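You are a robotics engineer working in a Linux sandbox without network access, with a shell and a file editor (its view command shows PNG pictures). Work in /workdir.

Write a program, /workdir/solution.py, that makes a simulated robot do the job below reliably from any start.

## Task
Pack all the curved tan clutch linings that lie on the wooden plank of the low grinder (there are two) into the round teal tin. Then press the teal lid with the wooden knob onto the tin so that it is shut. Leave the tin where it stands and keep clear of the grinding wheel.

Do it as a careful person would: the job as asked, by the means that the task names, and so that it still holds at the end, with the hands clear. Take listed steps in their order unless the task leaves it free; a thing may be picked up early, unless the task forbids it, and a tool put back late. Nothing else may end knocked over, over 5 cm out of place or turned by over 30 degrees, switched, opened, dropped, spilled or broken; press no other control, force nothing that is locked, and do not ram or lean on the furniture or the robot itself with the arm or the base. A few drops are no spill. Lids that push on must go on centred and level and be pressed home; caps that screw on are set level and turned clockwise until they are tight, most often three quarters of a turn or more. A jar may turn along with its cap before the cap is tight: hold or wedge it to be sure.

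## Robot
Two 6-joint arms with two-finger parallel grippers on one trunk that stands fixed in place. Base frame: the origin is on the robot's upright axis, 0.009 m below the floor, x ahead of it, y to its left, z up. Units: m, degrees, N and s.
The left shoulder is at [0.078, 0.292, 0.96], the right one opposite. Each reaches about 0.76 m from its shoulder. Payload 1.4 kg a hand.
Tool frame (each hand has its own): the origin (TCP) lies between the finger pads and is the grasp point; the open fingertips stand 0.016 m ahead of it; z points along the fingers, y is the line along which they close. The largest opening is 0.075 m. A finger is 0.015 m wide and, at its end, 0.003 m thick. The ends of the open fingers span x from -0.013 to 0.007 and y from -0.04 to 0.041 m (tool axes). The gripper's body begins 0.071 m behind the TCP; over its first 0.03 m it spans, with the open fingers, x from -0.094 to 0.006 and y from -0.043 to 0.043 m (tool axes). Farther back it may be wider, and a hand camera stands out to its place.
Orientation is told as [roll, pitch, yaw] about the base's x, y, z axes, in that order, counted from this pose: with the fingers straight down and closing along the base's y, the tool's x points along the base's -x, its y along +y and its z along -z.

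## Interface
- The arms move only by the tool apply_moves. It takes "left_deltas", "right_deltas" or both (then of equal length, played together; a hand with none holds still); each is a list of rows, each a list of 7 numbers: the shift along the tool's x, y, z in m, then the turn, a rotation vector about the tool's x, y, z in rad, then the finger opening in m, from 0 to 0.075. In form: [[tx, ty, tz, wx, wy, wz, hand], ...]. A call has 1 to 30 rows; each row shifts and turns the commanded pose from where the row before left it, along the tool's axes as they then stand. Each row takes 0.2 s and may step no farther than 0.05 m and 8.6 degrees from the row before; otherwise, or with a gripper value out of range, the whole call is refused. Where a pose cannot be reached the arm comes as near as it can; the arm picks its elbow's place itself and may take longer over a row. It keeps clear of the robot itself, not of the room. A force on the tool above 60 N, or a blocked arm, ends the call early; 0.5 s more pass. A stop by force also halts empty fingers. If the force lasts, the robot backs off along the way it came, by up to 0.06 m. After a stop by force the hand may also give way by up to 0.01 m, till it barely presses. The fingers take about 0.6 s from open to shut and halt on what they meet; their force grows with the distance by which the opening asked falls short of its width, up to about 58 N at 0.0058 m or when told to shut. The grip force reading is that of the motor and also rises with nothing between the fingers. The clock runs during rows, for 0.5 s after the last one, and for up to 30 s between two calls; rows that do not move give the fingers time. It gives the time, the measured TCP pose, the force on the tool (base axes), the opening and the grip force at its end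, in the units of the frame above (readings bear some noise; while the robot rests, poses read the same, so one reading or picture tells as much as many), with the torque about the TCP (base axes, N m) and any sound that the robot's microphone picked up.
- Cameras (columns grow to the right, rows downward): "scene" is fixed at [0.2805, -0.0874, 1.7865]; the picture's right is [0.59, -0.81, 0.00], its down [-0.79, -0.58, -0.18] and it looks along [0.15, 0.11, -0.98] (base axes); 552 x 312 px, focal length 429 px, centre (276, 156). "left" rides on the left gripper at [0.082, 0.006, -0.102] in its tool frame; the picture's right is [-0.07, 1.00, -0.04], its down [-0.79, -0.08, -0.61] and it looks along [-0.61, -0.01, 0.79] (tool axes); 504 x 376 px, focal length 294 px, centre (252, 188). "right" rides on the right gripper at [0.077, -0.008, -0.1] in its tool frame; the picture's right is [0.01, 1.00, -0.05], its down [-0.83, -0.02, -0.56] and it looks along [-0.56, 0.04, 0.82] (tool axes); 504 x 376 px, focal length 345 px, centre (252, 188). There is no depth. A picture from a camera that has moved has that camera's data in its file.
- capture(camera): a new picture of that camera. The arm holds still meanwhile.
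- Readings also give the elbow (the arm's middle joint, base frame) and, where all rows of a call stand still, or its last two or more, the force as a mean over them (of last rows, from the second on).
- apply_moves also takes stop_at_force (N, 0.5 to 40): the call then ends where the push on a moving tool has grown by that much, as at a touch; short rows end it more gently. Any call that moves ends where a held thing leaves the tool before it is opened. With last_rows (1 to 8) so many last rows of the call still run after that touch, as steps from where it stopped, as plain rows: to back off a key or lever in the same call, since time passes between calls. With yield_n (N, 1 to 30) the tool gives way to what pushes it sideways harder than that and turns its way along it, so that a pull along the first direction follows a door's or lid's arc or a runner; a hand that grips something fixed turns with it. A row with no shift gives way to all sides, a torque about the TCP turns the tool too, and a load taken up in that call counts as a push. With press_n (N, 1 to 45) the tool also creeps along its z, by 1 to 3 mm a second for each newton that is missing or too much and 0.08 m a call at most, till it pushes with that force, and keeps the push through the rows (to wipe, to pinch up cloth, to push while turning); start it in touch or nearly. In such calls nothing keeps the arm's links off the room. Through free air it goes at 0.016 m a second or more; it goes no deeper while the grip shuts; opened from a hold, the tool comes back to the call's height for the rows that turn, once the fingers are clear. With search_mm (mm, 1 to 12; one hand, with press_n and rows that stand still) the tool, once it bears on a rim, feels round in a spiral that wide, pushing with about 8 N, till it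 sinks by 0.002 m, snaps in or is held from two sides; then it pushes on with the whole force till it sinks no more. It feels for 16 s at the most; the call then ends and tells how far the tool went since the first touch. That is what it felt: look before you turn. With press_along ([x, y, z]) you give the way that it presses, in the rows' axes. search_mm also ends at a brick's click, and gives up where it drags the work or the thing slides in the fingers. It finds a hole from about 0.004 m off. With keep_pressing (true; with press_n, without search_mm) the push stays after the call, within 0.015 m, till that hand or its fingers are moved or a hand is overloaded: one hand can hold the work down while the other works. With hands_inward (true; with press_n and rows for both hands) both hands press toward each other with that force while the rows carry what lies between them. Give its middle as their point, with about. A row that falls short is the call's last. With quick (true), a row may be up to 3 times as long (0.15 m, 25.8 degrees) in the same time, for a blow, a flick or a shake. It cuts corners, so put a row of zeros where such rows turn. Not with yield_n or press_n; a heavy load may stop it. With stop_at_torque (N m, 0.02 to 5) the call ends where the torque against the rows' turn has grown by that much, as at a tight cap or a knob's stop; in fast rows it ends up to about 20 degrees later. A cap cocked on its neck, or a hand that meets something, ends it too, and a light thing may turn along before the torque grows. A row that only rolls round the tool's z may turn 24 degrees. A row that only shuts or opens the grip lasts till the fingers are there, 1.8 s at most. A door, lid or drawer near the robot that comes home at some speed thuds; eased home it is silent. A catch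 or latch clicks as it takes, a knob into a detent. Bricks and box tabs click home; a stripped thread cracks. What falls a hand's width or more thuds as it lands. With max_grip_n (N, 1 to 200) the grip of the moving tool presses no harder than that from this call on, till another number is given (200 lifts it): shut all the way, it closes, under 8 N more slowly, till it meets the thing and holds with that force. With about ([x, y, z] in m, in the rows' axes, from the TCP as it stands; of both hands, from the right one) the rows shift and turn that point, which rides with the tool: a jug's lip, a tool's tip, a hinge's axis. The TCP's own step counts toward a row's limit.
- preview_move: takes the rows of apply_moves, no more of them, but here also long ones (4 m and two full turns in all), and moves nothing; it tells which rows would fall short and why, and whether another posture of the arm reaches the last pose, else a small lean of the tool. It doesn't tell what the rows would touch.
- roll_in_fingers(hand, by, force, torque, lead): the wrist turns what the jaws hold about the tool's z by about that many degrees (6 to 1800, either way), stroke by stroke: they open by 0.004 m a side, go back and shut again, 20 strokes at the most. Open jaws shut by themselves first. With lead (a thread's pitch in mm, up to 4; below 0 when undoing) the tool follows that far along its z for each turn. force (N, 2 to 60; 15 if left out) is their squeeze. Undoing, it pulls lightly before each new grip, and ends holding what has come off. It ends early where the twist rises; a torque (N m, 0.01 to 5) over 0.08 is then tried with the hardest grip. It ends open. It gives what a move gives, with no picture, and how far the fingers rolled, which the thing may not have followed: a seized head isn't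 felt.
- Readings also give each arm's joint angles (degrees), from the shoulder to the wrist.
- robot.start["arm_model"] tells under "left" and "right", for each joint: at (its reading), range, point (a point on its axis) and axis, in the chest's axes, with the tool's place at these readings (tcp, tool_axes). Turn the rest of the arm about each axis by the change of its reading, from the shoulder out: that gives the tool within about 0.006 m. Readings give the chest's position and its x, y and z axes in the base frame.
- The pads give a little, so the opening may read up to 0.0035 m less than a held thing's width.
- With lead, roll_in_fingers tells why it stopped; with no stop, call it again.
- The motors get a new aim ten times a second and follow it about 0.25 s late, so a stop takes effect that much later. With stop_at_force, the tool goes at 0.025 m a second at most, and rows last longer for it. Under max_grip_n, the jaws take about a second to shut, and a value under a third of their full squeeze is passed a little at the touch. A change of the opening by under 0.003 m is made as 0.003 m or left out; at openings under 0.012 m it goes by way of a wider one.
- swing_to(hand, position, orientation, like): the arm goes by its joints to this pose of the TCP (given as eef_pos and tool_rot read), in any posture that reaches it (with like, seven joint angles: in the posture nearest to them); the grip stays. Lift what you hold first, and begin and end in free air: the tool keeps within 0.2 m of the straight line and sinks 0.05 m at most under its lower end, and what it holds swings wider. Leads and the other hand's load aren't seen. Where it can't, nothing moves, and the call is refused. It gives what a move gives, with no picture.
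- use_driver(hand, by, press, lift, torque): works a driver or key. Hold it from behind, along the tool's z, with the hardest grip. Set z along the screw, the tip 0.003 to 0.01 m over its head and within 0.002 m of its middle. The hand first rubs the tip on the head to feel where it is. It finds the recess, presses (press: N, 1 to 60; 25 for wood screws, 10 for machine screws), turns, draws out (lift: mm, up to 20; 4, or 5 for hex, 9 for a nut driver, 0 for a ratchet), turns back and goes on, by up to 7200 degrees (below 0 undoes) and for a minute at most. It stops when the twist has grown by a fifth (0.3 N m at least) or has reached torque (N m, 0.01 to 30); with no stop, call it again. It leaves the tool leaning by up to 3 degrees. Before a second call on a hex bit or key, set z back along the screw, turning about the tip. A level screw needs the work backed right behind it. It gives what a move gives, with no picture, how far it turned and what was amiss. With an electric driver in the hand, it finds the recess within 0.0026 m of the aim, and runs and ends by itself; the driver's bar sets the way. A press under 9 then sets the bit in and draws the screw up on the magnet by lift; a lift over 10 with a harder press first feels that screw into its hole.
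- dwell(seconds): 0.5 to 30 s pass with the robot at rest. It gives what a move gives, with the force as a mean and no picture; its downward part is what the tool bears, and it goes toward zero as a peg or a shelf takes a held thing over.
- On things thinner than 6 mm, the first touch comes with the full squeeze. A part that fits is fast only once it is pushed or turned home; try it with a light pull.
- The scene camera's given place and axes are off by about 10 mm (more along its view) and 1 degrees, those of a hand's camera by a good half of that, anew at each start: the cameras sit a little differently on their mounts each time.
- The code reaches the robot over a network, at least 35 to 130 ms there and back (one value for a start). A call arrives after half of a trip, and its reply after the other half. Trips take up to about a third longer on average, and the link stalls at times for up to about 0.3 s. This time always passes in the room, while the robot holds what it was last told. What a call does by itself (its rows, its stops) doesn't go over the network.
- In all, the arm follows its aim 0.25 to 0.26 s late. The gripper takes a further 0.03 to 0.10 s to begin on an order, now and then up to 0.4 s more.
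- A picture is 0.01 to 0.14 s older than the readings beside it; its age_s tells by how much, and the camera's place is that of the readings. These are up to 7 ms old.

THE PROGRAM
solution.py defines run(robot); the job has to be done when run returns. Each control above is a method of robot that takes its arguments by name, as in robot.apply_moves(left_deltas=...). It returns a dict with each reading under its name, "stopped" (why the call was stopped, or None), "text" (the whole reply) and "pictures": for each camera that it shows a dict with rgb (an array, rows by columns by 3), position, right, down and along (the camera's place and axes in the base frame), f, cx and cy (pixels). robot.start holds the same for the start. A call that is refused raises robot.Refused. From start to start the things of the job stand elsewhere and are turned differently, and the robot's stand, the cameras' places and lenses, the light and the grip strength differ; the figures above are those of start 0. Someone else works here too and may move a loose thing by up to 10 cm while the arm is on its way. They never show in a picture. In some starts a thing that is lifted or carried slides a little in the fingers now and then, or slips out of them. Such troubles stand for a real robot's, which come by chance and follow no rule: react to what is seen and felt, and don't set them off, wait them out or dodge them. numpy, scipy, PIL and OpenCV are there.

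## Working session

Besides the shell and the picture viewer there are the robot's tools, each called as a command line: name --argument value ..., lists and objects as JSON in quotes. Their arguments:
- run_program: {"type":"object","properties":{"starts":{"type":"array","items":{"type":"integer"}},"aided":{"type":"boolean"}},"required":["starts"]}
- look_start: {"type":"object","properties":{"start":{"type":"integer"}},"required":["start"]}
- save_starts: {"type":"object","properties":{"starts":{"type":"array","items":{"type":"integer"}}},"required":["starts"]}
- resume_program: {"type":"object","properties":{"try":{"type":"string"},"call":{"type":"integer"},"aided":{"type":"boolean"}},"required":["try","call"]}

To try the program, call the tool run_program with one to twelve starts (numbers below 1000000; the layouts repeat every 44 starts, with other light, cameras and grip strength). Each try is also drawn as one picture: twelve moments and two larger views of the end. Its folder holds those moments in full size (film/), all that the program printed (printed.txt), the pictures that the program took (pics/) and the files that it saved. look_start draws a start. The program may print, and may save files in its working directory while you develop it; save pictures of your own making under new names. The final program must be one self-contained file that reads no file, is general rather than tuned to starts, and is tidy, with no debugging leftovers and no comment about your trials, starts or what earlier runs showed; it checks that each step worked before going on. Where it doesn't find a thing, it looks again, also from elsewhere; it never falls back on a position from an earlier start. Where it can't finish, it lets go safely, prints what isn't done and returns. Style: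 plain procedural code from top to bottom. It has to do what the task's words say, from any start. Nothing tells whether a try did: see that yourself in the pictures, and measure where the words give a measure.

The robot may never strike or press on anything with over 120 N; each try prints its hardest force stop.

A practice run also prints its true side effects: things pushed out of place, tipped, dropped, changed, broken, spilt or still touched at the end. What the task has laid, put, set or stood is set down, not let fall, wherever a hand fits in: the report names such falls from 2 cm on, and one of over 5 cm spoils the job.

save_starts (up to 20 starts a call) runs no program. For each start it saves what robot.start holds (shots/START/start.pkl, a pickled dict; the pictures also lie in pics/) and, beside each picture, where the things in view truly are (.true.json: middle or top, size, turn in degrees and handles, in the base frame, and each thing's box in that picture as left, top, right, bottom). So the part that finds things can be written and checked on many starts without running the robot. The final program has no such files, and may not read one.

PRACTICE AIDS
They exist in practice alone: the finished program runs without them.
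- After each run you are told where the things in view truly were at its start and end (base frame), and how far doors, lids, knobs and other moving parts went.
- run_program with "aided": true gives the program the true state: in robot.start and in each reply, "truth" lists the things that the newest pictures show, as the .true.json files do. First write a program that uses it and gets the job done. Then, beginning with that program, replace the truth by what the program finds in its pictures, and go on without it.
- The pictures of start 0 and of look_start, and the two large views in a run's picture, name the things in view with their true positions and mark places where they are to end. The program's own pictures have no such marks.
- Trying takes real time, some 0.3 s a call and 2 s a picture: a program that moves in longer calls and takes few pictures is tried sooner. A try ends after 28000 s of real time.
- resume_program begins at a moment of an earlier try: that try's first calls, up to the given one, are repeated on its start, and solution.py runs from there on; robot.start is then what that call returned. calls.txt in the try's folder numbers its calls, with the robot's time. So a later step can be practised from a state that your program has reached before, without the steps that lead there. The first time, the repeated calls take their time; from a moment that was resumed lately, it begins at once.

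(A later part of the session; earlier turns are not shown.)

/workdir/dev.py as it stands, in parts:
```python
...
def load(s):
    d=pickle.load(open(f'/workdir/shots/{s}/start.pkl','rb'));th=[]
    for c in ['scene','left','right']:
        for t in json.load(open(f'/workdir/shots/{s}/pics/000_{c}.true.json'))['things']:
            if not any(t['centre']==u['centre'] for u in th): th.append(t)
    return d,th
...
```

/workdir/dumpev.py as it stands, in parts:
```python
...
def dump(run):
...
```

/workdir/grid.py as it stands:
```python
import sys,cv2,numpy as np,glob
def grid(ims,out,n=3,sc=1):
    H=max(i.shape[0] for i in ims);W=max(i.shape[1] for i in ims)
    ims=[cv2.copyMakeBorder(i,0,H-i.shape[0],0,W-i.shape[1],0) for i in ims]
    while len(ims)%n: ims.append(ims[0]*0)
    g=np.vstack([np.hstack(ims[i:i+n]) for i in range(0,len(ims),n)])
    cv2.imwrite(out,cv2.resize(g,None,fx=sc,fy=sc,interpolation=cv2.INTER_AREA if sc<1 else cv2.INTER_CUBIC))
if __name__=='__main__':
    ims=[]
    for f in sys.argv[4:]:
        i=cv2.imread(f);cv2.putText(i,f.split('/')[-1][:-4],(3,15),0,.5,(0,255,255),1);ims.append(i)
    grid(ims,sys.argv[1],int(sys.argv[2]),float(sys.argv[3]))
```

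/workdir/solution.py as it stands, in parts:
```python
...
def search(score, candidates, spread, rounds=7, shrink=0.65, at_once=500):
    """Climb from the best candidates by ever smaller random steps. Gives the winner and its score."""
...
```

```bash
cd /workdir && cat src/p2.py
```

```text
# ---------------------------------------------------------------- pictures

def read_view(picture):
    rgb = cv2.GaussianBlur(np.float32(picture["rgb"]), (0, 0), 0.7)
    cyan = (rgb[..., 1] + rgb[..., 2]) / 2
    cool = cyan - rgb[..., 0]
    sharp = cv2.GaussianBlur(norm(np.dstack(np.gradient(rgb, axis=(0, 1))), axis=-1), (0, 0), 1.2)
    teal = np.clip((cool / (np.minimum(cyan, 150) + 15) - 0.08) / 0.3, 0, 1)
    return Record(rgb=rgb, cool=cool, sharp=sharp, teal=teal,
                  f=picture["f"], centre=np.array([picture["cx"], picture["cy"]]) - 0.5)


def project(view, points):
    return view.centre + view.f * points[..., :2] / np.maximum(points[..., 2:], 1e-3)


def sample(image, pixels, outside=np.nan):
    grid = np.float32(pixels.reshape(-1, pixels.shape[-2], 2))
    values = cv2.remap(image, grid, None, cv2.INTER_LINEAR, borderValue=[outside] * 3)
    return values.reshape(pixels.shape[:-1] + image.shape[2:])


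def edge_points(lines, eye):
    """Middles of the lines' pieces, and the directions that lead out of the shape as the eye sees it."""
    points = np.concatenate([(line[..., 1:, :] + line[..., :-1, :]) / 2 for line in lines], -2)
    steps = np.concatenate([np.diff(line, axis=-2) for line in lines], -2)
    return points, unit(np.cross(steps, eye[..., None, :] - points))


def lid_crest(eye, skirt):
    """Where lines of sight graze the lid's dome as they pass over these points of its far side."""
    ahead = unit((skirt - eye) * [1, 1, 0])
    middle = -(eye * ahead).sum(-1, keepdims=True)
    aside = norm((eye + middle * ahead)[..., :2], axis=-1, keepdims=True)
    radii, heights = LID_PROFILE[:0:-1].T
    rise = np.minimum(heights, np.interp(aside, radii, heights)) - eye[..., 2:]
    reach = middle - np.sign(rise) * np.sqrt((radii ** 2 - aside ** 2).clip(0))
    top = np.argmax(rise / np.maximum(reach, 1e-4), -1, keepdims=True)
    return eye + np.take_along_axis(reach, top, -1) * ahead + np.take_along_axis(rise, top, -1) * UP


def outline(name, seen):
    """Border of a thing's teal or blue part, or the tin's rim, given its pose in the camera's frame."""
    eye, angle = inv(seen)[..., :3, 3], np.linspace(0, 2 * np.pi, 41)
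    if name == "grinder":
        return edge_points([HUB + xyz(-0.0127, 0.051 * np.sin(angle), 0.051 * np.cos(angle))], eye)
    if name == "rim":
        return edge_points([polar(TIN_RADIUS - 0.0004, angle, TIN_HEIGHT)], eye)
    radius = TIN_RADIUS if name == "tin" else LID_RADIUS
    away = np.maximum(norm(eye[..., :2], axis=-1, keepdims=True), 1e-3)
    facing = np.arctan2(eye[..., 1:2], eye[..., :1])
    half = np.arccos(np.minimum(radius / away, 1))
    near = facing + half * np.linspace(-1, 1, 25)
    wall = np.linspace(0.002, TIN_HEIGHT, 9) if name == "tin" else np.linspace(*LID_PROFILE[:2, 1], 4)
    lines = [polar(radius, near, wall[0]), polar(radius, facing + half, wall), polar(radius, facing - half, wall[::-1])]
    if name == "tin":
        return edge_points(lines + [polar(radius, near[..., ::-1], TIN_HEIGHT)], eye)
    far = facing + np.pi - (np.pi - half) * np.linspace(0.98, -0.98, 37)
    return edge_points(lines + [lid_crest(eye[..., None, :], polar(radius, far, 0))], eye)


def outline_score(view, name, seen, outside=None):
    """Up to 1: how much more teal there is just inside the outline than outside, or how sharp the rim is."""
    points, outward = outline(name, seen)
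    def probe(image, gap):
        return sample(image, project(view, carry(seen, points + outward * gap)))
    if name == "rim":
        return np.nan_to_num(np.tanh(probe(view.sharp, 0) / 20)).mean(-1)
    outside = view.teal if outside is None else outside
    return np.nan_to_num(sum(probe(view.teal, -gap) - probe(outside, gap) for gap in (0.0015, 0.005))).mean(-1) / 2


def cover(w, view, skip=None):
    """For each pixel, the distance beyond which an arm or a known thing blocks the sight."""
    to_camera = inv(camera_pose(view, w.x))
    depth = np.full(view.teal.shape, 9, np.float32)
    for arm, q, slot, width in view.arms:
        centres, radii = body(arm, q + w.x[slot], hand_balls(arm, width))
        centres = carry(to_camera, centres)
        for centre, radius, pixel in zip(centres, radii, project(view, centres)):
            if centre[2] > radius + 0.025:
                size = int(view.f * (radius + 0.005) / centre[2])
                cv2.circle(depth, np.int32(pixel).tolist(), size, float(norm(centre) - radius), -1)
    angle = np.linspace(0, 2 * np.pi, 32)[:, None]
    hulls = {"tin": polar(TIN_RADIUS + 0.002, angle, [0, TIN_HEIGHT + 0.001]),
             "lid": polar(np.array([0.052, 0.052, 0.025]), angle, [-0.001, 0.019, 0.025]),
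             "lining": arch(np.linspace(-1.1, 1.1, 7)[:, None], [-1.2, 1.2], -0.003),
             "grinder": HUB + xyz([-0.013, 0.013], 0.102 * np.sin(angle), 0.102 * np.cos(angle))}
    poses = [(name, thing_pose(w, name)) for name in w.things]
    poses += [("lining", lining_pose(w, spot)) for spot in w.linings]
    solids = [(name, carry(to_camera @ pose, hulls[name].reshape(-1, 3))) for name, pose in poses if name != skip]
    blocks = [(points, norm(points.mean(0)) - (0.06 if name == "lid" else 0)) for name, points in solids]
    if eye_height(w, inv(to_camera)) < 0.005:
        edge = xyz(np.linspace(PLANK_LOW[0], PLANK_HIGH[0], 200)[:, None], PLANK_LOW[1] + 0.015, [-0.05, 0.005])
        blocks.append((carry(to_camera @ thing_pose(w, "grinder"), edge.reshape(-1, 3)), 0))
    for points, distance in blocks:
        ahead = points[points[:, 2] > 0.01]
        if len(ahead) > 2:
            hull = cv2.convexHull(np.int32(project(view, ahead).round()))
            depth = np.minimum(depth, cv2.fillConvexPoly(np.full_like(depth, 9), hull, float(distance)))
    return depth


def in_sight(view, depth, points):
    return sample(depth, project(view, points), 0) > norm(points, axis=-1)


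def find_edges(view, name, pixels, normals, reach):
    """Pixels to go along each normal to the outline's edge, and whether there is one."""
    steps = np.arange(-reach, reach + 0.1, 0.2)
    def profile(image, shift):
        return sample(image, pixels[:, None] + normals[:, None] * (steps + shift)[:, None])
    border = np.nan_to_num(profile(view.teal, -2.5) - profile(view.teal, 2.5)) > 0.3
    fall = (profile(view.cool, -1) - profile(view.cool, 1)) * border
    edge = np.nan_to_num(profile(view.sharp, 0) if name == "rim" else fall)
    best = edge.argmax(1)
    return steps[best], (edge.max(1) > 3) & (best > 0) & (best < len(steps) - 1)


def gain(cov, slope, variance):
    return np.linalg.solve(slope @ cov @ slope.T + np.eye(len(slope)) * variance, slope @ cov).T


def together(w, x):
    """Whether the lid and the tin are so near that one must lie on the other."""
    return {"lid", "tin"} <= set(w.things) and norm((thing_pose(w, "lid", x) - thing_pose(w, "tin", x))[:3, 3]) < 0.085


def shown(w, view, name):
    """What share of an outline should be in sight."""
    thing = "tin" if name == "rim" else name
    seen = inv(camera_pose(view, w.x)) @ thing_pose(w, thing)
    if name == "grinder" and unit(carry(seen, HUB)[0]) @ seen[:3, 0] < 0.2:
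        return 0
    return in_sight(view, cover(w, view, thing), carry(seen, outline(name, seen)[0])).mean()


def without_lettering(w, view):
    """The view with the tin's wall all teal, so that its white letters do not pass for the lid's edge."""
    seen = inv(camera_pose(view, w.x)) @ thing_pose(w, "tin")
    foot = outline("tin", seen)[0][:24]
    wall = carry(seen, np.vstack([foot + 0.005 * UP, foot[::-1] + 0.04 * UP]))
    teal = view.teal.copy()
    if wall[:, 2].min() > 0.01:
        cv2.fillPoly(teal, [np.int32(project(view, wall).round())], 1)
    return Record(**dict(vars(view), teal=teal))


def track(w, view, name, moved=0.0):
    """Look for an outline near where it is expected. If it is there, learn from it.

    Six more unknowns stand for this one picture's own error, which is largest in depth.
    """
    thing = "tin" if name == "rim" else name
    if name == "lid" and together(w, w.x):
        view = without_lettering(w, view)
    def seen(x):
        pose = inv(camera_pose(view, x)) @ thing_pose(w, thing, x[..., :-6])
        return frame(x[..., -6:-3] * [1, 1, 0] + x[..., -4:-3] * pose[..., :3, 3]) @ pose @ frame(turn=x[..., -3:])
    def deviation(x):
        step = inv(expected) @ seen(x)
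        return np.concatenate([step[..., :3, 3], turn_of(step)], -1)
    def oddness(c):
        return np.sqrt((c @ inv(doubt + 1e-7 * np.eye(6)) * c).sum(-1))
    def score(c):
        return outline_score(view, name, expected @ frame(c[:, :3], c[:, 3:])) - 0.01 * oddness(c)
    prior, cov = np.r_[w.x, np.zeros(6)], block_diag(w.cov, np.diag(PICTURE_ERROR ** 2))
    across = w.things[thing].slot[:2]
    cov[across, across] += moved ** 2
    expected, depth = seen(prior), cover(w, view, thing)
    slope = slopes(deviation, prior)
    doubt = slope @ cov @ slope.T
    unsure = np.trace(doubt[:3, :3]) > 0.04 ** 2 or name == "rim"
    least_shown = 0.5 if unsure else 0.25
    if shown(w, view, name) < least_shown:
        return False
    options = RANDOM.multivariate_normal(np.zeros(6), 2 * doubt, 6000 if moved else 1000)
    best = search(score, options, np.minimum(np.diag(doubt) ** 0.5, [0.004] * 3 + [0.04] * 3), 5)[0]
    x = prior + gain(cov, slope, np.square([0.001] * 3 + [0.02] * 3)) @ best
    for reach in (8, 5, 3, 3):
        points, outward = outline(name, seen(x))
        pixels = project(view, carry(seen(x), points))
        normals = unit(project(view, carry(seen(x), points + 1e-4 * outward)) - pixels)
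        gaps, found = find_edges(view, name, pixels, normals, reach)
        merged = sample(view.teal, pixels + 3 * normals, 0) > 0.6
        visible = in_sight(view, depth, carry(seen(x), points)) & (found | ~merged)
        use = visible & found
        if use.sum() < 14 or visible.mean() < least_shown:
            return False
        slope = slopes(lambda x: (project(view, carry(seen(x), points[use])) * normals[use]).sum(-1), x)
        surprise, misses = gaps[use] + slope @ (x - prior), gaps[use]
        for _ in range(5):
            weight = gain(cov, slope, 1.5 ** 2 * (1 + (3 * misses / reach) ** 2) ** 2)
            misses = surprise - slope @ weight @ surprise
        x = prior + weight @ surprise
    share = np.where(abs(misses) < 1.2, 1, -0.5).sum() / visible.sum()
    odd = oddness(deviation(x))  # DEV
    debug_track(**locals())  # DEV
    mixed_up = unsure and together(w, x[:-6]) and not together(w, w.x)
    if mixed_up or share < (0.48 if unsure else 0.15 if together(w, w.x) else 0.3):
        return False
    cov -= weight @ slope @ cov
    w.x, w.cov = x[:-6], (cov + cov.T)[:-6, :-6] / 2
    return True


def seek_lid(w, view, tin):
    """The lid's likeliest place and turn, and their score: flat on the plank, on the tin, or leaning off it."""
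    to_camera, outside = inv(camera_pose(view, w.x)), np.where(cover(w, view) < 9, 0.3 * view.teal, view.teal)
    underside = polar(np.array([LID_RADIUS, 0.03]), np.arange(24)[:, None] * np.pi / 12, [0, -LID_HOME])
    def resting(c):
        shift = c[:, :3] * [1, 1, 0]
        steepest = np.interp(norm(shift, axis=1), [0, 0.04, 0.085, 0.095], [0.05, 0.9, 0.9, 0])
        turn = np.cross(UP, unit(shift)) * (c[:, 3].clip(0, 1) * steepest)[:, None]
        points = carry(frame(shift, turn), underside.reshape(-1, 3))
        height = (TIN_HEIGHT * (norm(points[..., :2], axis=-1) < TIN_RADIUS) - points[..., 2]).max(1)
        return tin + shift + along(height + c[:, 2].clip(-0.01, 0.01), UP), turn
    def score(c):
        seen = to_camera @ frame(*resting(c))
        dome, knob = (sample(view.teal, project(view, carry(seen, part)), 0)
                      for part in (underside[::2, 1], KNOB_HEIGHT * UP))
        return outline_score(view, "lid", seen, outside) * ((dome > 0.3).mean(1) > 0.7) * (1 - 0.5 * knob[:, 0])
    options = scatter(40000, [-0.2, -0.2, -0.008, 0], [0.2, 0.2, 0.008, 1])
    best, quality = search(score, options, [0.006, 0.006, 0.003, 0.15], 9)
    return np.hstack(resting(best[None]))[0], quality


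def seek_upright(w, view, name, near):
    """The likeliest place and turn of the tin or the grinder, level with a thing near it, and their score."""
    to_camera = inv(camera_pose(view, w.x))
    unclaimed = Record(**dict(vars(view), teal=np.where(cover(w, view) < 9, np.nan, view.teal)))
    def score(c):
        seen = to_camera @ frame(near + c[:, :3], c[:, 3:])
        possible = norm(c[:, :2], axis=1) > 0.09 if name == "tin" else (seen[:, :3, 0] * seen[:, :3, 3]).sum(1) > 0.05
        return outline_score(unclaimed, name, seen) * possible
    extent = np.array([0.28, 0.28, 0.02, 0, 0, np.pi * (name == "grinder")])
    best, quality = search(score, scatter(40000, -extent, extent), extent * [0.03, 0.03, 0.3, 0, 0, 0.08], 9)
    return best + [*near, 0, 0, 0], quality


def discover(w, view, name):
    """Search the whole picture for a thing, and take it into the filter anew if its outline is there."""
    known, w.things = w.things, {other: thing for other, thing in w.things.items() if other != name}
    beside = next(other for other in ("tin", "grinder", "lid") if other in w.things)
    blend = np.zeros((6, len(w.x)))
    if name == "lid":
        best, quality = seek_lid(w, view, place_of(w, beside))
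        spread = [0.02, 0.02, 0.008, 0.15, 0.15, 0]
    else:
        best, quality = seek_upright(w, view, name, place_of(w, beside))
        spread = [0.028, 0.028, 3e-4, 0, 0, 0.3 * (name == "grinder")]
        blend[2, w.things[beside].slot[2]], best[2] = 1, 0
    debug(f"discover {name} {quality:.2f} {best}")  # DEV
    w.things[name] = Record(slot=add_unknowns(w, blend, best, spread), holder=None)
    if quality > (0.6 if name == "lid" else 0.38) and track(w, view, name):
        return True
    w.things = known
    return False


def find_lid(picture):
    """The lid's rough place from one picture, or None."""
    view, camera = read_view(picture), read_camera(picture)
    rows, columns = np.nonzero(cv2.blur(view.teal, (13, 13)) > 0.3)
    if not len(rows):
        return None
    pick = RANDOM.integers(len(rows), size=20000)
    def place(c):
        rays = xyz(*((c[..., :2] - view.centre) / view.f).T, 1) @ camera[:3, :3].T
        return camera[:3, 3] + rays * (c[..., 2:] - camera[2, 3]) / rays[..., 2:]
    def score(c):
        return outline_score(view, "lid", inv(camera) @ frame(place(c))) * (norm(place(c)[:, :2], axis=1) < 0.85)
    candidates = xyz(columns[pick], rows[pick], RANDOM.uniform(0.4, 0.7, len(pick)))
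    best, quality = search(score, candidates, [1.5, 1.5, 0.02])
    return place(best) if quality > 0.3 else None


def calibrate_mount(arm, views):
    """Shift the hand's camera on its mount until the open fingers' outline fits all the pictures."""
    finger = subdivide(FINGER_OUTLINE, [10, 10, 2, 4, 14])
    points, outward = edge_points([finger, (finger * [1, -1, 1])[::-1]], arm.mount[:3, 3])
    def score(shifts):
        seen = inv(frame(shifts) @ arm.mount)
        inner, outer = (project(views[0], carry(seen, points + outward * side)) for side in (-gap, gap))
        steps = [norm(sample(view.rgb, inner, 0) - sample(view.rgb, outer, 0), axis=-1) for view in views]
        return np.log1p(np.array(steps) / 6).mean((0, 2))
    gap = 0.001
    shift = search(score, RANDOM.normal(size=(5000, 3)) * [0.005, 0.005, 0.009] @ arm.mount[:3, :3].T, 0.0015)[0]
    gap = 0.0004
    shift = search(score, shift + RANDOM.normal(size=(300, 3)) * 0.001, 0.0005)[0]
    arm.mount = frame(shift) @ arm.mount
```

```bash
cd /workdir && ls runs/058_start22013/ | head -60; ls runs/058_start22013/pics | tail -30; cat replay.py | head -60; grep -n "TIN_HEIGHT =\|LID_HOME\|LID_PROFILE =\|PICTURE_ERROR =" src/p1.py
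```

```text
calls.txt
dbg.txt
film
film.png
log.pkl
pics
printed.txt
solution.py
v007_left.jpg
v009_left.jpg
v012_right.jpg
v014_right.jpg
v017_right.jpg
v019_right.jpg
v021_right.jpg
v027_right.jpg
v031_right.jpg
v034_right.jpg
v036_right.jpg
v038_right.jpg
v041_right.jpg
v043_right.jpg
v045_right.jpg
v049_right.jpg
v054_right.jpg
v057_right.jpg
v061_left.jpg
v063_left.jpg
v065_left.jpg
v070_left.jpg
v071_right.jpg
v074_left.jpg
v075_right.jpg
v077_left.jpg
v078_right.jpg
v087_right.jpg
v091_left.jpg
v093_left.jpg
v098_right.jpg
v101_left.jpg
v103_left.jpg
v106_right.jpg
v110_left.jpg
v112_left.jpg
v114_left.jpg
v121_right.jpg
v124_left.jpg
v126_left.jpg
v129_left.jpg
v131_left.jpg
v135_right.jpg
v138_left.jpg
v140_left.jpg
v144_right.jpg
v146_right.jpg
v151_right.jpg
v156_left.jpg
v160_right.jpg
v162_right.jpg
v167_right.jpg
170_left.json
170_left.png
175_right.json
175_right.png
177_right.json
177_right.png
182_right.json
182_right.png
188_left.json
188_left.png
193_right.json
193_right.png
195_right.json
195_right.png
200_right.json
200_right.png
206_right.json
206_right.png
207_left.json
207_left.png
212_right.json
212_right.png
213_left.json
213_left.png
215_right.json
215_right.png
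216_left.json
216_left.png
226_left.json
226_left.png
# python3 -i style: replay(run, upto) re-runs a run's own solution.py against its log and returns the frames at that call
import pickle,os,sys,tempfile
class Stop(BaseException): pass
def replay(run,upto):
    L=pickle.load(open(run+'/log.pkl','rb'));G={'__name__':'sol'};exec(compile(open(run+'/solution.py').read(),run+'/solution.py','exec'),G);frames={}
    class Fake:
        start=L[0][2];Refused=KeyError;i=0
        def __getattr__(s,n):
            def f(**k):
                s.i+=1
                if s.i>upto or s.i>=len(L):
                    fr=sys._getframe(1)
                    while fr: frames.setdefault(fr.f_code.co_name,dict(fr.f_locals));fr=fr.f_back
                    raise Stop
                assert L[s.i][0]==n,(s.i,n);G['LOG'].append(L[s.i]);return L[s.i][2]
            return f
    G['debug']=lambda *a:None;G['debug_track']=lambda **k:None
    try: G['real_run'](Fake())
    except Stop: pass
    G['w']=G['WORLD'][0];G['L']=L
    return G,frames
27:TIN_RADIUS, TIN_HEIGHT = 0.0477, 0.05
29:LID_HOME = -0.014  # height of the shut lid's lower edge over the tin's rim
34:LID_PROFILE = np.array([[50.1, 0.5], [50.1, 15.5], [49.3, 17.3], [46.5, 20], [43, 21.2], [35, 22.3],
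45:PICTURE_ERROR = np.array([0.0005, 0.0005, 0.007, 0.015, 0.015, 0.015])  # of one outline: across, in scale, in turn
```

```bash
cd /workdir && grep -n "^def " src/p3.py && sed -n '/^def look(/,/^def survey/p' src/p3.py; cat src/devtail.py
```

```text
3:def arch(lengthwise, across, sink=0.0):
10:def spot_pose(spot):
15:def lining_pose(w, spot, x=None):
19:def add_tan_map(w, view):
36:def lining_evidence(view, seen):
53:def lining_score(w, views, spots):
59:def find_linings(w, views, count):
77:def sight_lining(w, view, spot):
104:def cylinder(radial, axial, radius, low, high):
109:def box(points, low, high):
115:def distances(w, points):
137:def room(w, arm, q, width=None, ignore=()):
154:def joints_for(w, arm, poses):
163:def overhang(points):
168:def exposure(w, arm, q):
176:def escape(w, arm, pose, width, ample=2.5):
191:def route(w, arm, goal, width):
215:def downward(heading, pitch, roll=0.0):
220:def pin(turned, tool_point, place):
227:def take_readings(w, reply):
234:def in_steps(arm, path, pace):
240:def send(w, arm, aims, **options):
260:def follow(w, arm, path):
283:def glide(w, arm, goal, within=0.002, blocked=0.014):
299:def lift(w, arm, height):
303:def travel(w, arm, goal, width=None):
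319:def set_fingers(w, arm, width, **options):
324:def rest(w, arm):
333:def capture(w, camera):
337:def look(w, arm, wanted=()):
364:def unblocked(w, eyes, points, ignore):
371:def viewpoint(w, arm, points, elevation, distance, ignore=(), avoid=()):
393:def look_around(w, wanted):
410:def survey(w):
429:def look_for_linings(w, views, count):
def look(w, arm, wanted=()):
    """Take a hand picture and learn from it; its `found` names what was seen. Wanted things are sought everywhere."""
    view = read_view(capture(w, arm.hand))
    for each in w.arms:
        note_posture(w, each)
    view.arm, view.q, view.slot = arm, arm.q, arm.slots[-1]
    view.arms = [(each, each.q, each.slots[-1], each.width) for each in w.arms]
    before = tool_pose(w, arm)  # DEV
    view.found = {name for name in ("grinder", "tin", "lid") if name in w.things and track(w, view, name)}
    for name in [name for name in ("lid", "tin", "grinder") if name not in view.found]:
        thing = w.things.get(name)
        if thing and track(w, view, name, 0 if name == "grinder" or thing.holder else 0.04):
            debug(f"second search found {name}")  # DEV
            view.found.add(name)
        elif name in wanted and view.found and (not thing or shown(w, view, name) > 0.5) and discover(w, view, name):
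            view.found.add(name)
    over_rim = eye_height(w, camera_pose(view, w.x)) > TIN_HEIGHT + 0.01
    if over_rim and not arm.doubt and "tin" in w.things and not together(w, w.x) and track(w, view, "rim"):
        view.found.add("tin")
    if len(view.found) > 1:
        arm.doubt = 0
    if "grinder" in w.things:
        add_tan_map(w, view)
    debug(f"look {arm.hand} {sorted(view.found)} hand shift {(tool_pose(w, arm) - before)[:3, 3].round(4) * 1000}", w, view)  # DEV
    return view


def unblocked(w, eyes, points, ignore):
    """Which of the points can be seen from each of the eyes."""
    rays = np.linspace(points, eyes[:, None], 20, axis=-2)[..., 1:-4, :]
    gaps = [gap.min(-1) for name, gap in distances(w, rays).items() if name not in ("plank", "lining", *ignore)]
    return np.min(gaps, 0) > 0.004 if gaps else np.ones(rays.shape[:2], bool)


def viewpoint(w, arm, points, elevation, distance, ignore=(), avoid=()):
    """A tool pose whose camera sees the points past its fingers, from about this elevation and distance."""
    middle = points.mean(0)
    def poses(c):
        return pin(downward(*c.T[:3]), carry(arm.mount, xyz(c.T[3], c.T[4], 1) * c[:, 5:]), middle)
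    def score(c):
        camera = poses(c) @ arm.mount
        eye = camera[:, :3, 3]
        x, y, z = np.moveaxis(carry(inv(camera), points), -1, 0)
        inside = np.clip(np.min([arm.field[0] - abs(x / z), arm.field[1] + y / z, -0.05 - y / z], 0) / 0.1, -1, 1)
        seen = np.minimum(inside, unblocked(w, eye, points, ignore))
        q, strain = joints_for(w, arm, poses(c))
        stale = sum(np.maximum(1 - norm(eye - old, axis=1) / 0.12, 0) for old in avoid)
        return (4 * seen.mean(1) + np.minimum(room(w, arm, q, OPEN), 3) - 3 * strain - stale
                - 3 * abs(np.arcsin(unit(eye - middle)[:, 2]) - elevation) - 6 * abs(c[:, 5] - distance)
                - 0.1 * norm(q - arm.q, axis=1))
    low = [-2.5, -0.5, -0.6, -0.3, -0.4, distance - 0.02]
    high = [2.5, 1.2, 0.6, 0.3, -0.2, distance + 0.12]
    best = search(score, scatter(1000, low, high), [0.2, 0.15, 0.15, 0.08, 0.04, 0.02], 5)[0]
    return poses(best[None])[0]


def look_around(w, wanted):
    """Look from one new place after another until each of the wanted things has been seen twice in the same place."""
    views, eyes, sighted = [], [], []
    for arm in (w.arms[0], w.arms[0], w.arms[1]) * 3:
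        middle = carry(thing_pose(w, "grinder"), PLANK_END)[0] if "grinder" in w.things else place_of(w, "lid")
        around = middle + polar(0.13, np.arange(8)[:, None] * np.pi / 4, [0, 0.1]).reshape(-1, 3)
        rest(w, arm.other)
        travel(w, arm, viewpoint(w, arm, around, 0.8, 0.36, ("grinder", "tin", "lid"), eyes), OPEN)
        views.append(look(w, arm, wanted))
        eyes.append(camera_pose(views[-1], w.x)[:3, 3])
        sighted += [w.things[name] for name in views[-1].found]
        missing = [name for name in wanted if sum(thing is w.things.get(name) for thing in sighted) < 2]
        if not missing:
            return views
    raise Stuck("could not find the " + " and the ".join(missing))


def survey(w):


import pickle, time, traceback
np.set_printoptions(precision=4, suppress=True, linewidth=200)
LOG = []; TRACKS = []; T0 = time.time(); CLOCK = [0]; WORLD = []
def debug_track(**k): TRACKS.append(k)
def debug(text, w=None, view=None):
    if view is not None:
        im = np.ascontiguousarray(LOG[-1][2]['pictures'][view.arm.hand]['rgb'][..., ::-1]); C = inv(camera_pose(view, w.x))
        def dot(q, c):
            if abs(q).max() < 2000: cv2.circle(im, tuple((q * 4).round().astype(int).tolist()), 4, c, -1, 8, 2)
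        for r in TRACKS:
            text += f" {r['name']}:{r['share']:.2f}/{r['visible'].sum()}/{np.median(abs(r['misses'])):.2f}"
            for q, vis, u in zip(r['pixels'], r['visible'], r['use']): dot(q, (0, 255, 255) if u else (0, 0, 255) if vis else (255, 0, 0))
        TRACKS.clear()
        for s in w.linings:
            for q in project(view, carry(C @ lining_pose(w, s), arch(np.linspace(-1, 1, 7)[:, None], [-1, 1]).reshape(-1, 3))): dot(q, (255, 0, 255))
        for q in project(view, carry(inv(view.arm.mount), view.arm.load[:, :3])): dot(q, (0, 255, 0))
        cv2.imwrite(f"v{len(LOG) - 1:03d}_{view.arm.hand}.jpg", im[::-1, ::-1], [1, 92])
    print(f"[{len(LOG) - 1} t={CLOCK[0]:.0f}] {text}", file=open("dbg.txt", "a"))
def peek(w, arm):
    import copy
    r = w.robot; w.robot = None; v = copy.deepcopy(w); w.robot = v.robot = r
    debug("peek"); look(v, v.arms[arm.hand == 'right'])
def wheel_gap(w, arm, path):
    if 'grinder' in w.things:
        C, r = body(arm, path, np.vstack([hand_balls(arm, arm.width), arm.load])); g = (distances(w, C)['grinder'] - r).min(1) * 1000
        if g.min() < 9.5: debug(f"WHEEL {g.min():.0f} at {g.argmin()}/{len(g)}")
class Rec:
    def __init__(s, r): s.r = r; s.start = r.start; s.Refused = r.Refused; LOG.append(('start', {}, r.start))
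    def __getattr__(s, n):
        f = getattr(s.r, n)
        def g(**k):
            o = f(**k); LOG.append((n, k, o)); CLOCK[0] = o.get('t', CLOCK[0]); return o
        return g
real_run = run; real_begin = begin
def begin(r): WORLD.append(real_begin(r)); return WORLD[0]
def run(robot):
    try: real_run(Rec(robot))
    except Exception: print(traceback.format_exc()[-700:])
    finally:
        pickle.dump(LOG, open('log.pkl', 'wb')); debug(f"end real {time.time() - T0:.0f} s")
        WORLD[0].robot = None; pickle.dump(WORLD[0], open('world.pkl', 'wb'))
```

```bash
cd /workdir && python3 grid.py g.png 2 1.6 runs/058_start22013/v078_right.jpg runs/058_start22013/v087_right.jpg runs/058_start22002/v088_right.jpg runs/058_start22019/v107_right.jpg
```

```text
(no output)
```

View /workdir/g.png

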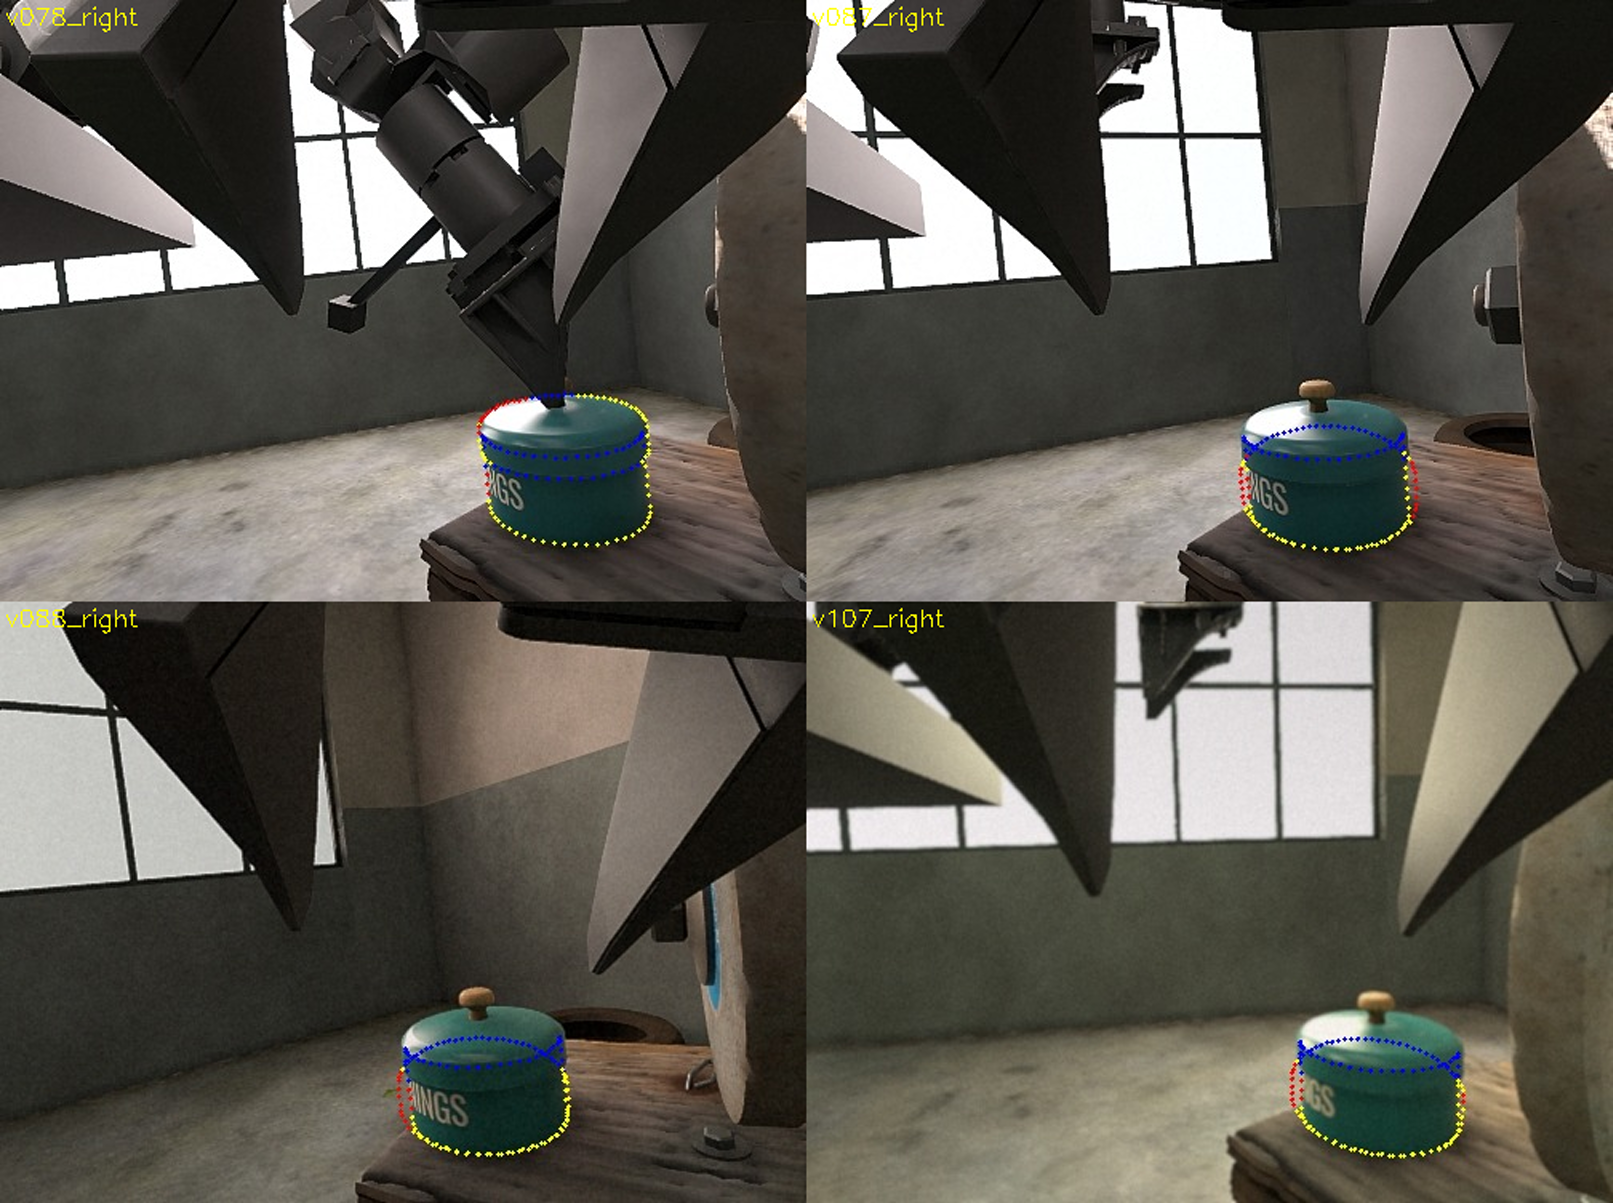

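```bash
cd /workdir && cat t60.py; cat ed.py; cat dev.py; ls runs | awk -F_ '{print $1}' | sort | uniq -c | tail -15
```

```text
# open-loop re-run of the lid looks with the current outline
import sys,re,copy,numpy as np,cv2,os
from replay import replay
import dev
for r in sys.argv[2:]:
    d='runs/'+r;t=open(d+'/dbg.txt').read();n=int(re.search(r'\[(\d+) t=\d+\] knob width',t)[1])
    G,F=replay(d,n);w=G['w'];L=G['L'];D=dev.look.__globals__;T=[];out=[]
    D['debug']=lambda *a:None;D['debug_track']=lambda **k:T.append(k)
    arm=w.things['lid'].holder;cnt=0
    for i in range(n+1,len(L)):
        nm,k,o=L[i]
        if nm!='capture': dev.take_readings(w,o);continue
        if arm.width>0.026: break
        w.robot=dev.Record(capture=lambda camera:o);a=w.arms[k['camera']=='right']
        if a is arm: dev.loosen(w,'lid',.003,.003,.05);dev.loosen(w,'tin',.003)
        T.clear();v=dev.look(w,a);s=f"{i}{a.hand[0]} "+' '.join(f"{x['share']:.2f}" for x in T if x['name']=='lid')
        im=np.ascontiguousarray(o['pictures'][a.hand]['rgb'][...,::-1])
        for x in T:
            for q,vis,u in zip(x['pixels'],x['visible'],x['use']): cv2.circle(im,tuple((q.clip(-999,999)*4).round().astype(int).tolist()),4,(0,255,255) if u else (0,0,255) if vis else (255,0,0),-1,8,2)
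        os.makedirs('o',exist_ok=True);cv2.imwrite(f'o/{r[-5:]}_{i}.png',im[::-1,::-1])
        if a is not arm:
            P=dev.thing_pose(w,'lid');s+=f" {((P[:3,3]-dev.place_of(w,'tin'))*1000-[0,0,50]).round(1)} {np.degrees(P[:2,2]).round(1)}";cnt+=1
        out.append(re.sub(' +',' ',s))
        if cnt>=int(sys.argv[1]): break
    print(r[-5:],' | '.join(out),flush=True)
import re
def sub(f,a,b):
    f='/workdir/src/'+f+'.py';s=open(f).read();assert s.count(a)==1,(f,a,s.count(a));open(f,'w').write(s.replace(a,b))
def fun(f,name,new):
    f='/workdir/src/'+f+'.py';s=open(f).read();m=re.search(r'^def %s\(.*?(?=^def |^# ---|\Z)'%name,s,re.S|re.M);open(f,'w').write(s[:m.start()]+(new.strip('\n')+'\n\n\n' if new else '')+s[m.end():])
import glob,pickle,json,os,sys,time
def debug_track(**k): pass
def debug(*a): pass
for f_ in sorted(glob.glob('/workdir/src/p*.py')): exec(compile(open(f_).read(),f_,'exec'))
np.set_printoptions(precision=4,suppress=True,linewidth=200)
STARTS=sorted(int(x) for x in os.listdir('/workdir/shots'))
def load(s):
    d=pickle.load(open(f'/workdir/shots/{s}/start.pkl','rb'));th=[]
    for c in ['scene','left','right']:
        for t in json.load(open(f'/workdir/shots/{s}/pics/000_{c}.true.json'))['things']:
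            if not any(t['centre']==u['centre'] for u in th): th.append(t)
    return d,th
def truth(th):
    tin=[t for t in th if t['name']=='packing tin'][0];a=np.radians(tin['yaw']+31.4);u=polar(1,a,0);v=np.cross(UP,u)
    o=np.r_[tin['centre'][:2],tin['foot_top_z'][0]]
    r=dict(tin=np.r_[o,0,0,0],lid=np.r_[o+.0225*u+.115*v,0,0,0],grinder=np.r_[o+.137*u-.009*v,0,0,a],lin=[])
    for t in th:
        if t['name']=='lid': r['lid'][:3]=np.r_[t['centre'][:2],t['foot_top_z'][0]]
        if t['name']=='low grinder wheel': r['grinder'][:2]=t['pivot'][:2]
        if t['name']=='clutch lining': r['lin'].append(np.r_[t['centre'][:2],t['foot_top_z'][0],np.radians(t['yaw'])])
    return r
def montage(ims,out,n):
    h=max(i.shape[0] for i in ims);w=max(i.shape[1] for i in ims);M=np.zeros((h*((len(ims)+n-1)//n),w*n,3),'u1')
    for k,i in enumerate(ims): M[k//n*h:k//n*h+i.shape[0],k%n*w:k%n*w+i.shape[1]]=i
    cv2.imwrite(out,M)
def jac(arm,q):
    P=forward(arm,q);Q=forward(arm,q+1e-5*np.eye(6))
    return np.hstack([(Q-P)[:,:3,3],turn_of(Q@inv(P))]).T/1e-5
def plot(panels,out,W=1300,H=170):
    ims=[]
    for P in panels:
        P=np.array(P);im=np.full((H,W,3),255,'u1');lo,hi=P.min(),P.max();Y=lambda v:H-6-(v-lo)/(hi-lo+1e-9)*(H-12)
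        cv2.line(im,(0,int(Y(0))),(W,int(Y(0))),(200,200,200));cv2.line(im,(0,H-1),(W,H-1),(0,0,0))
        for p,c in zip(P,[(0,0,0),(0,0,255),(255,0,0),(0,160,0),(200,0,200),(0,160,200)]):
            pts=np.int32(np.column_stack([np.linspace(50,W-5,len(p)),Y(p)]));cv2.polylines(im,[pts],False,c,1,16)
            for q in pts: cv2.circle(im,q.tolist(),2,c,-1)
        cv2.putText(im,'%.2f'%hi,(0,12),0,.4,(0,0,0));cv2.putText(im,'%.2f'%lo,(0,H-5),0,.4,(0,0,0));ims.append(im)
    cv2.imwrite(out,np.vstack(ims))
     12 044
      1 045
      8 046
      6 047
      8 048
      8 049
      1 050
      1 051
     12 052
     12 053
      3 054
      1 055
     12 056
     12 057
     12 058
```

```bash
cd /workdir && mkdir -p lk && cat > cache_looks.py <<'E'
# stores the world before every look of the lid phase
import pickle,sys,copy,os,re
for run in sys.argv[1:]:
    out='lk/'+os.path.basename(run)+'.pkl'
    if os.path.exists(out) or not os.path.exists(run+'/log.pkl'): continue
    m=re.search(r'\[(\d+) t=\d+\] knob width',open(run+'/dbg.txt').read())
    if not m: continue
    n=int(m[1]);L=pickle.load(open(run+'/log.pkl','rb'));G={'__name__':'sol'};exec(compile(open(run+'/solution.py').read(),'s','exec'),G);S=[]
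    class Stop(BaseException): pass
    class Fake:
        start=L[0][2];Refused=KeyError;i=0
        def __getattr__(s,nm):
            def f(**k):
                s.i+=1
                if s.i>=len(L) or L[s.i][0]!=nm or len(S)>24: raise Stop
                if nm=='capture' and s.i>n:
                    w=G['WORLD'][0];r=w.robot;w.robot=None;S.append((s.i,k['camera'],pickle.dumps(w),L[s.i][2]));w.robot=r
                G['LOG'].append(L[s.i]);return L[s.i][2]
            return f
    G['debug']=lambda *a:None;G['debug_track']=lambda **k:None
    try: G['real_run'](Fake())
    except Stop: pass
    pickle.dump(S,open(out,'wb'));print(run,len(S),flush=True)
E
export OMP_NUM_THREADS=1; ls -d runs/058_* runs/057_* runs/056_* | timeout 570 xargs -P2 -n1 python3 cache_looks.py | tr '\n' ' '; du -sh lk; df -h . | tail -1
```

```text
Both linings are in the tin and its lid is pressed home. runs/056_start17617 7 Both linings are in the tin and its lid is pressed home. runs/056_start17624 7 Both linings are in the tin and its lid is pressed home. runs/056_start17626 9 Both linings are in the tin and its lid is pressed home. runs/056_start17627 7 Both linings are in the tin and its lid is pressed home. runs/056_start17628 7 Both linings are in the tin and its lid is pressed home. runs/056_start17629 7 Both linings are in the tin and its lid is pressed home. runs/056_start17630 7 Both linings are in the tin and its lid is pressed home. runs/056_start17631 7 Both linings are in the tin and its lid is pressed home. runs/056_start17632 7 Both linings are in the tin and its lid is pressed home. runs/056_start17633 7 Both linings are in the tin and its lid is pressed home. runs/056_start17634 7 Both linings are in the tin and its lid is pressed home. runs/057_start17636 7 Both linings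 are in the tin and its lid is pressed home. runs/057_start17635 9 Both linings are in the tin and its lid is pressed home. runs/057_start17637 7 Both linings are in the tin and its lid is pressed home. runs/057_start17639 9 Both linings are in the tin and its lid is pressed home. runs/057_start17640 7 Both linings are in the tin and its lid is pressed home. runs/057_start17641 7 Both linings are in the tin and its lid is pressed home. runs/057_start17642 7 Both linings are in the tin and its lid is pressed home. runs/057_start17643 7 Both linings are in the tin and its lid is pressed home. runs/057_start22004 7 Both linings are in the tin and its lid is pressed home. runs/057_start22005 9 Both linings are in the tin and its lid is pressed home. runs/057_start22010 17 Both linings are in the tin and its lid is pressed home. runs/058_start22000 7 Both linings are in the tin and its lid is pressed home. runs/058_start22001 7 runs/058_start22002 25 Both linings are in the tin and its lid is pressed home. runs/058_start22003 7 Both linings are in the tin and its lid is pressed home. runs/058_start22006 7 204M	lk
/dev/vda        252G   16G   66G  19% /
```

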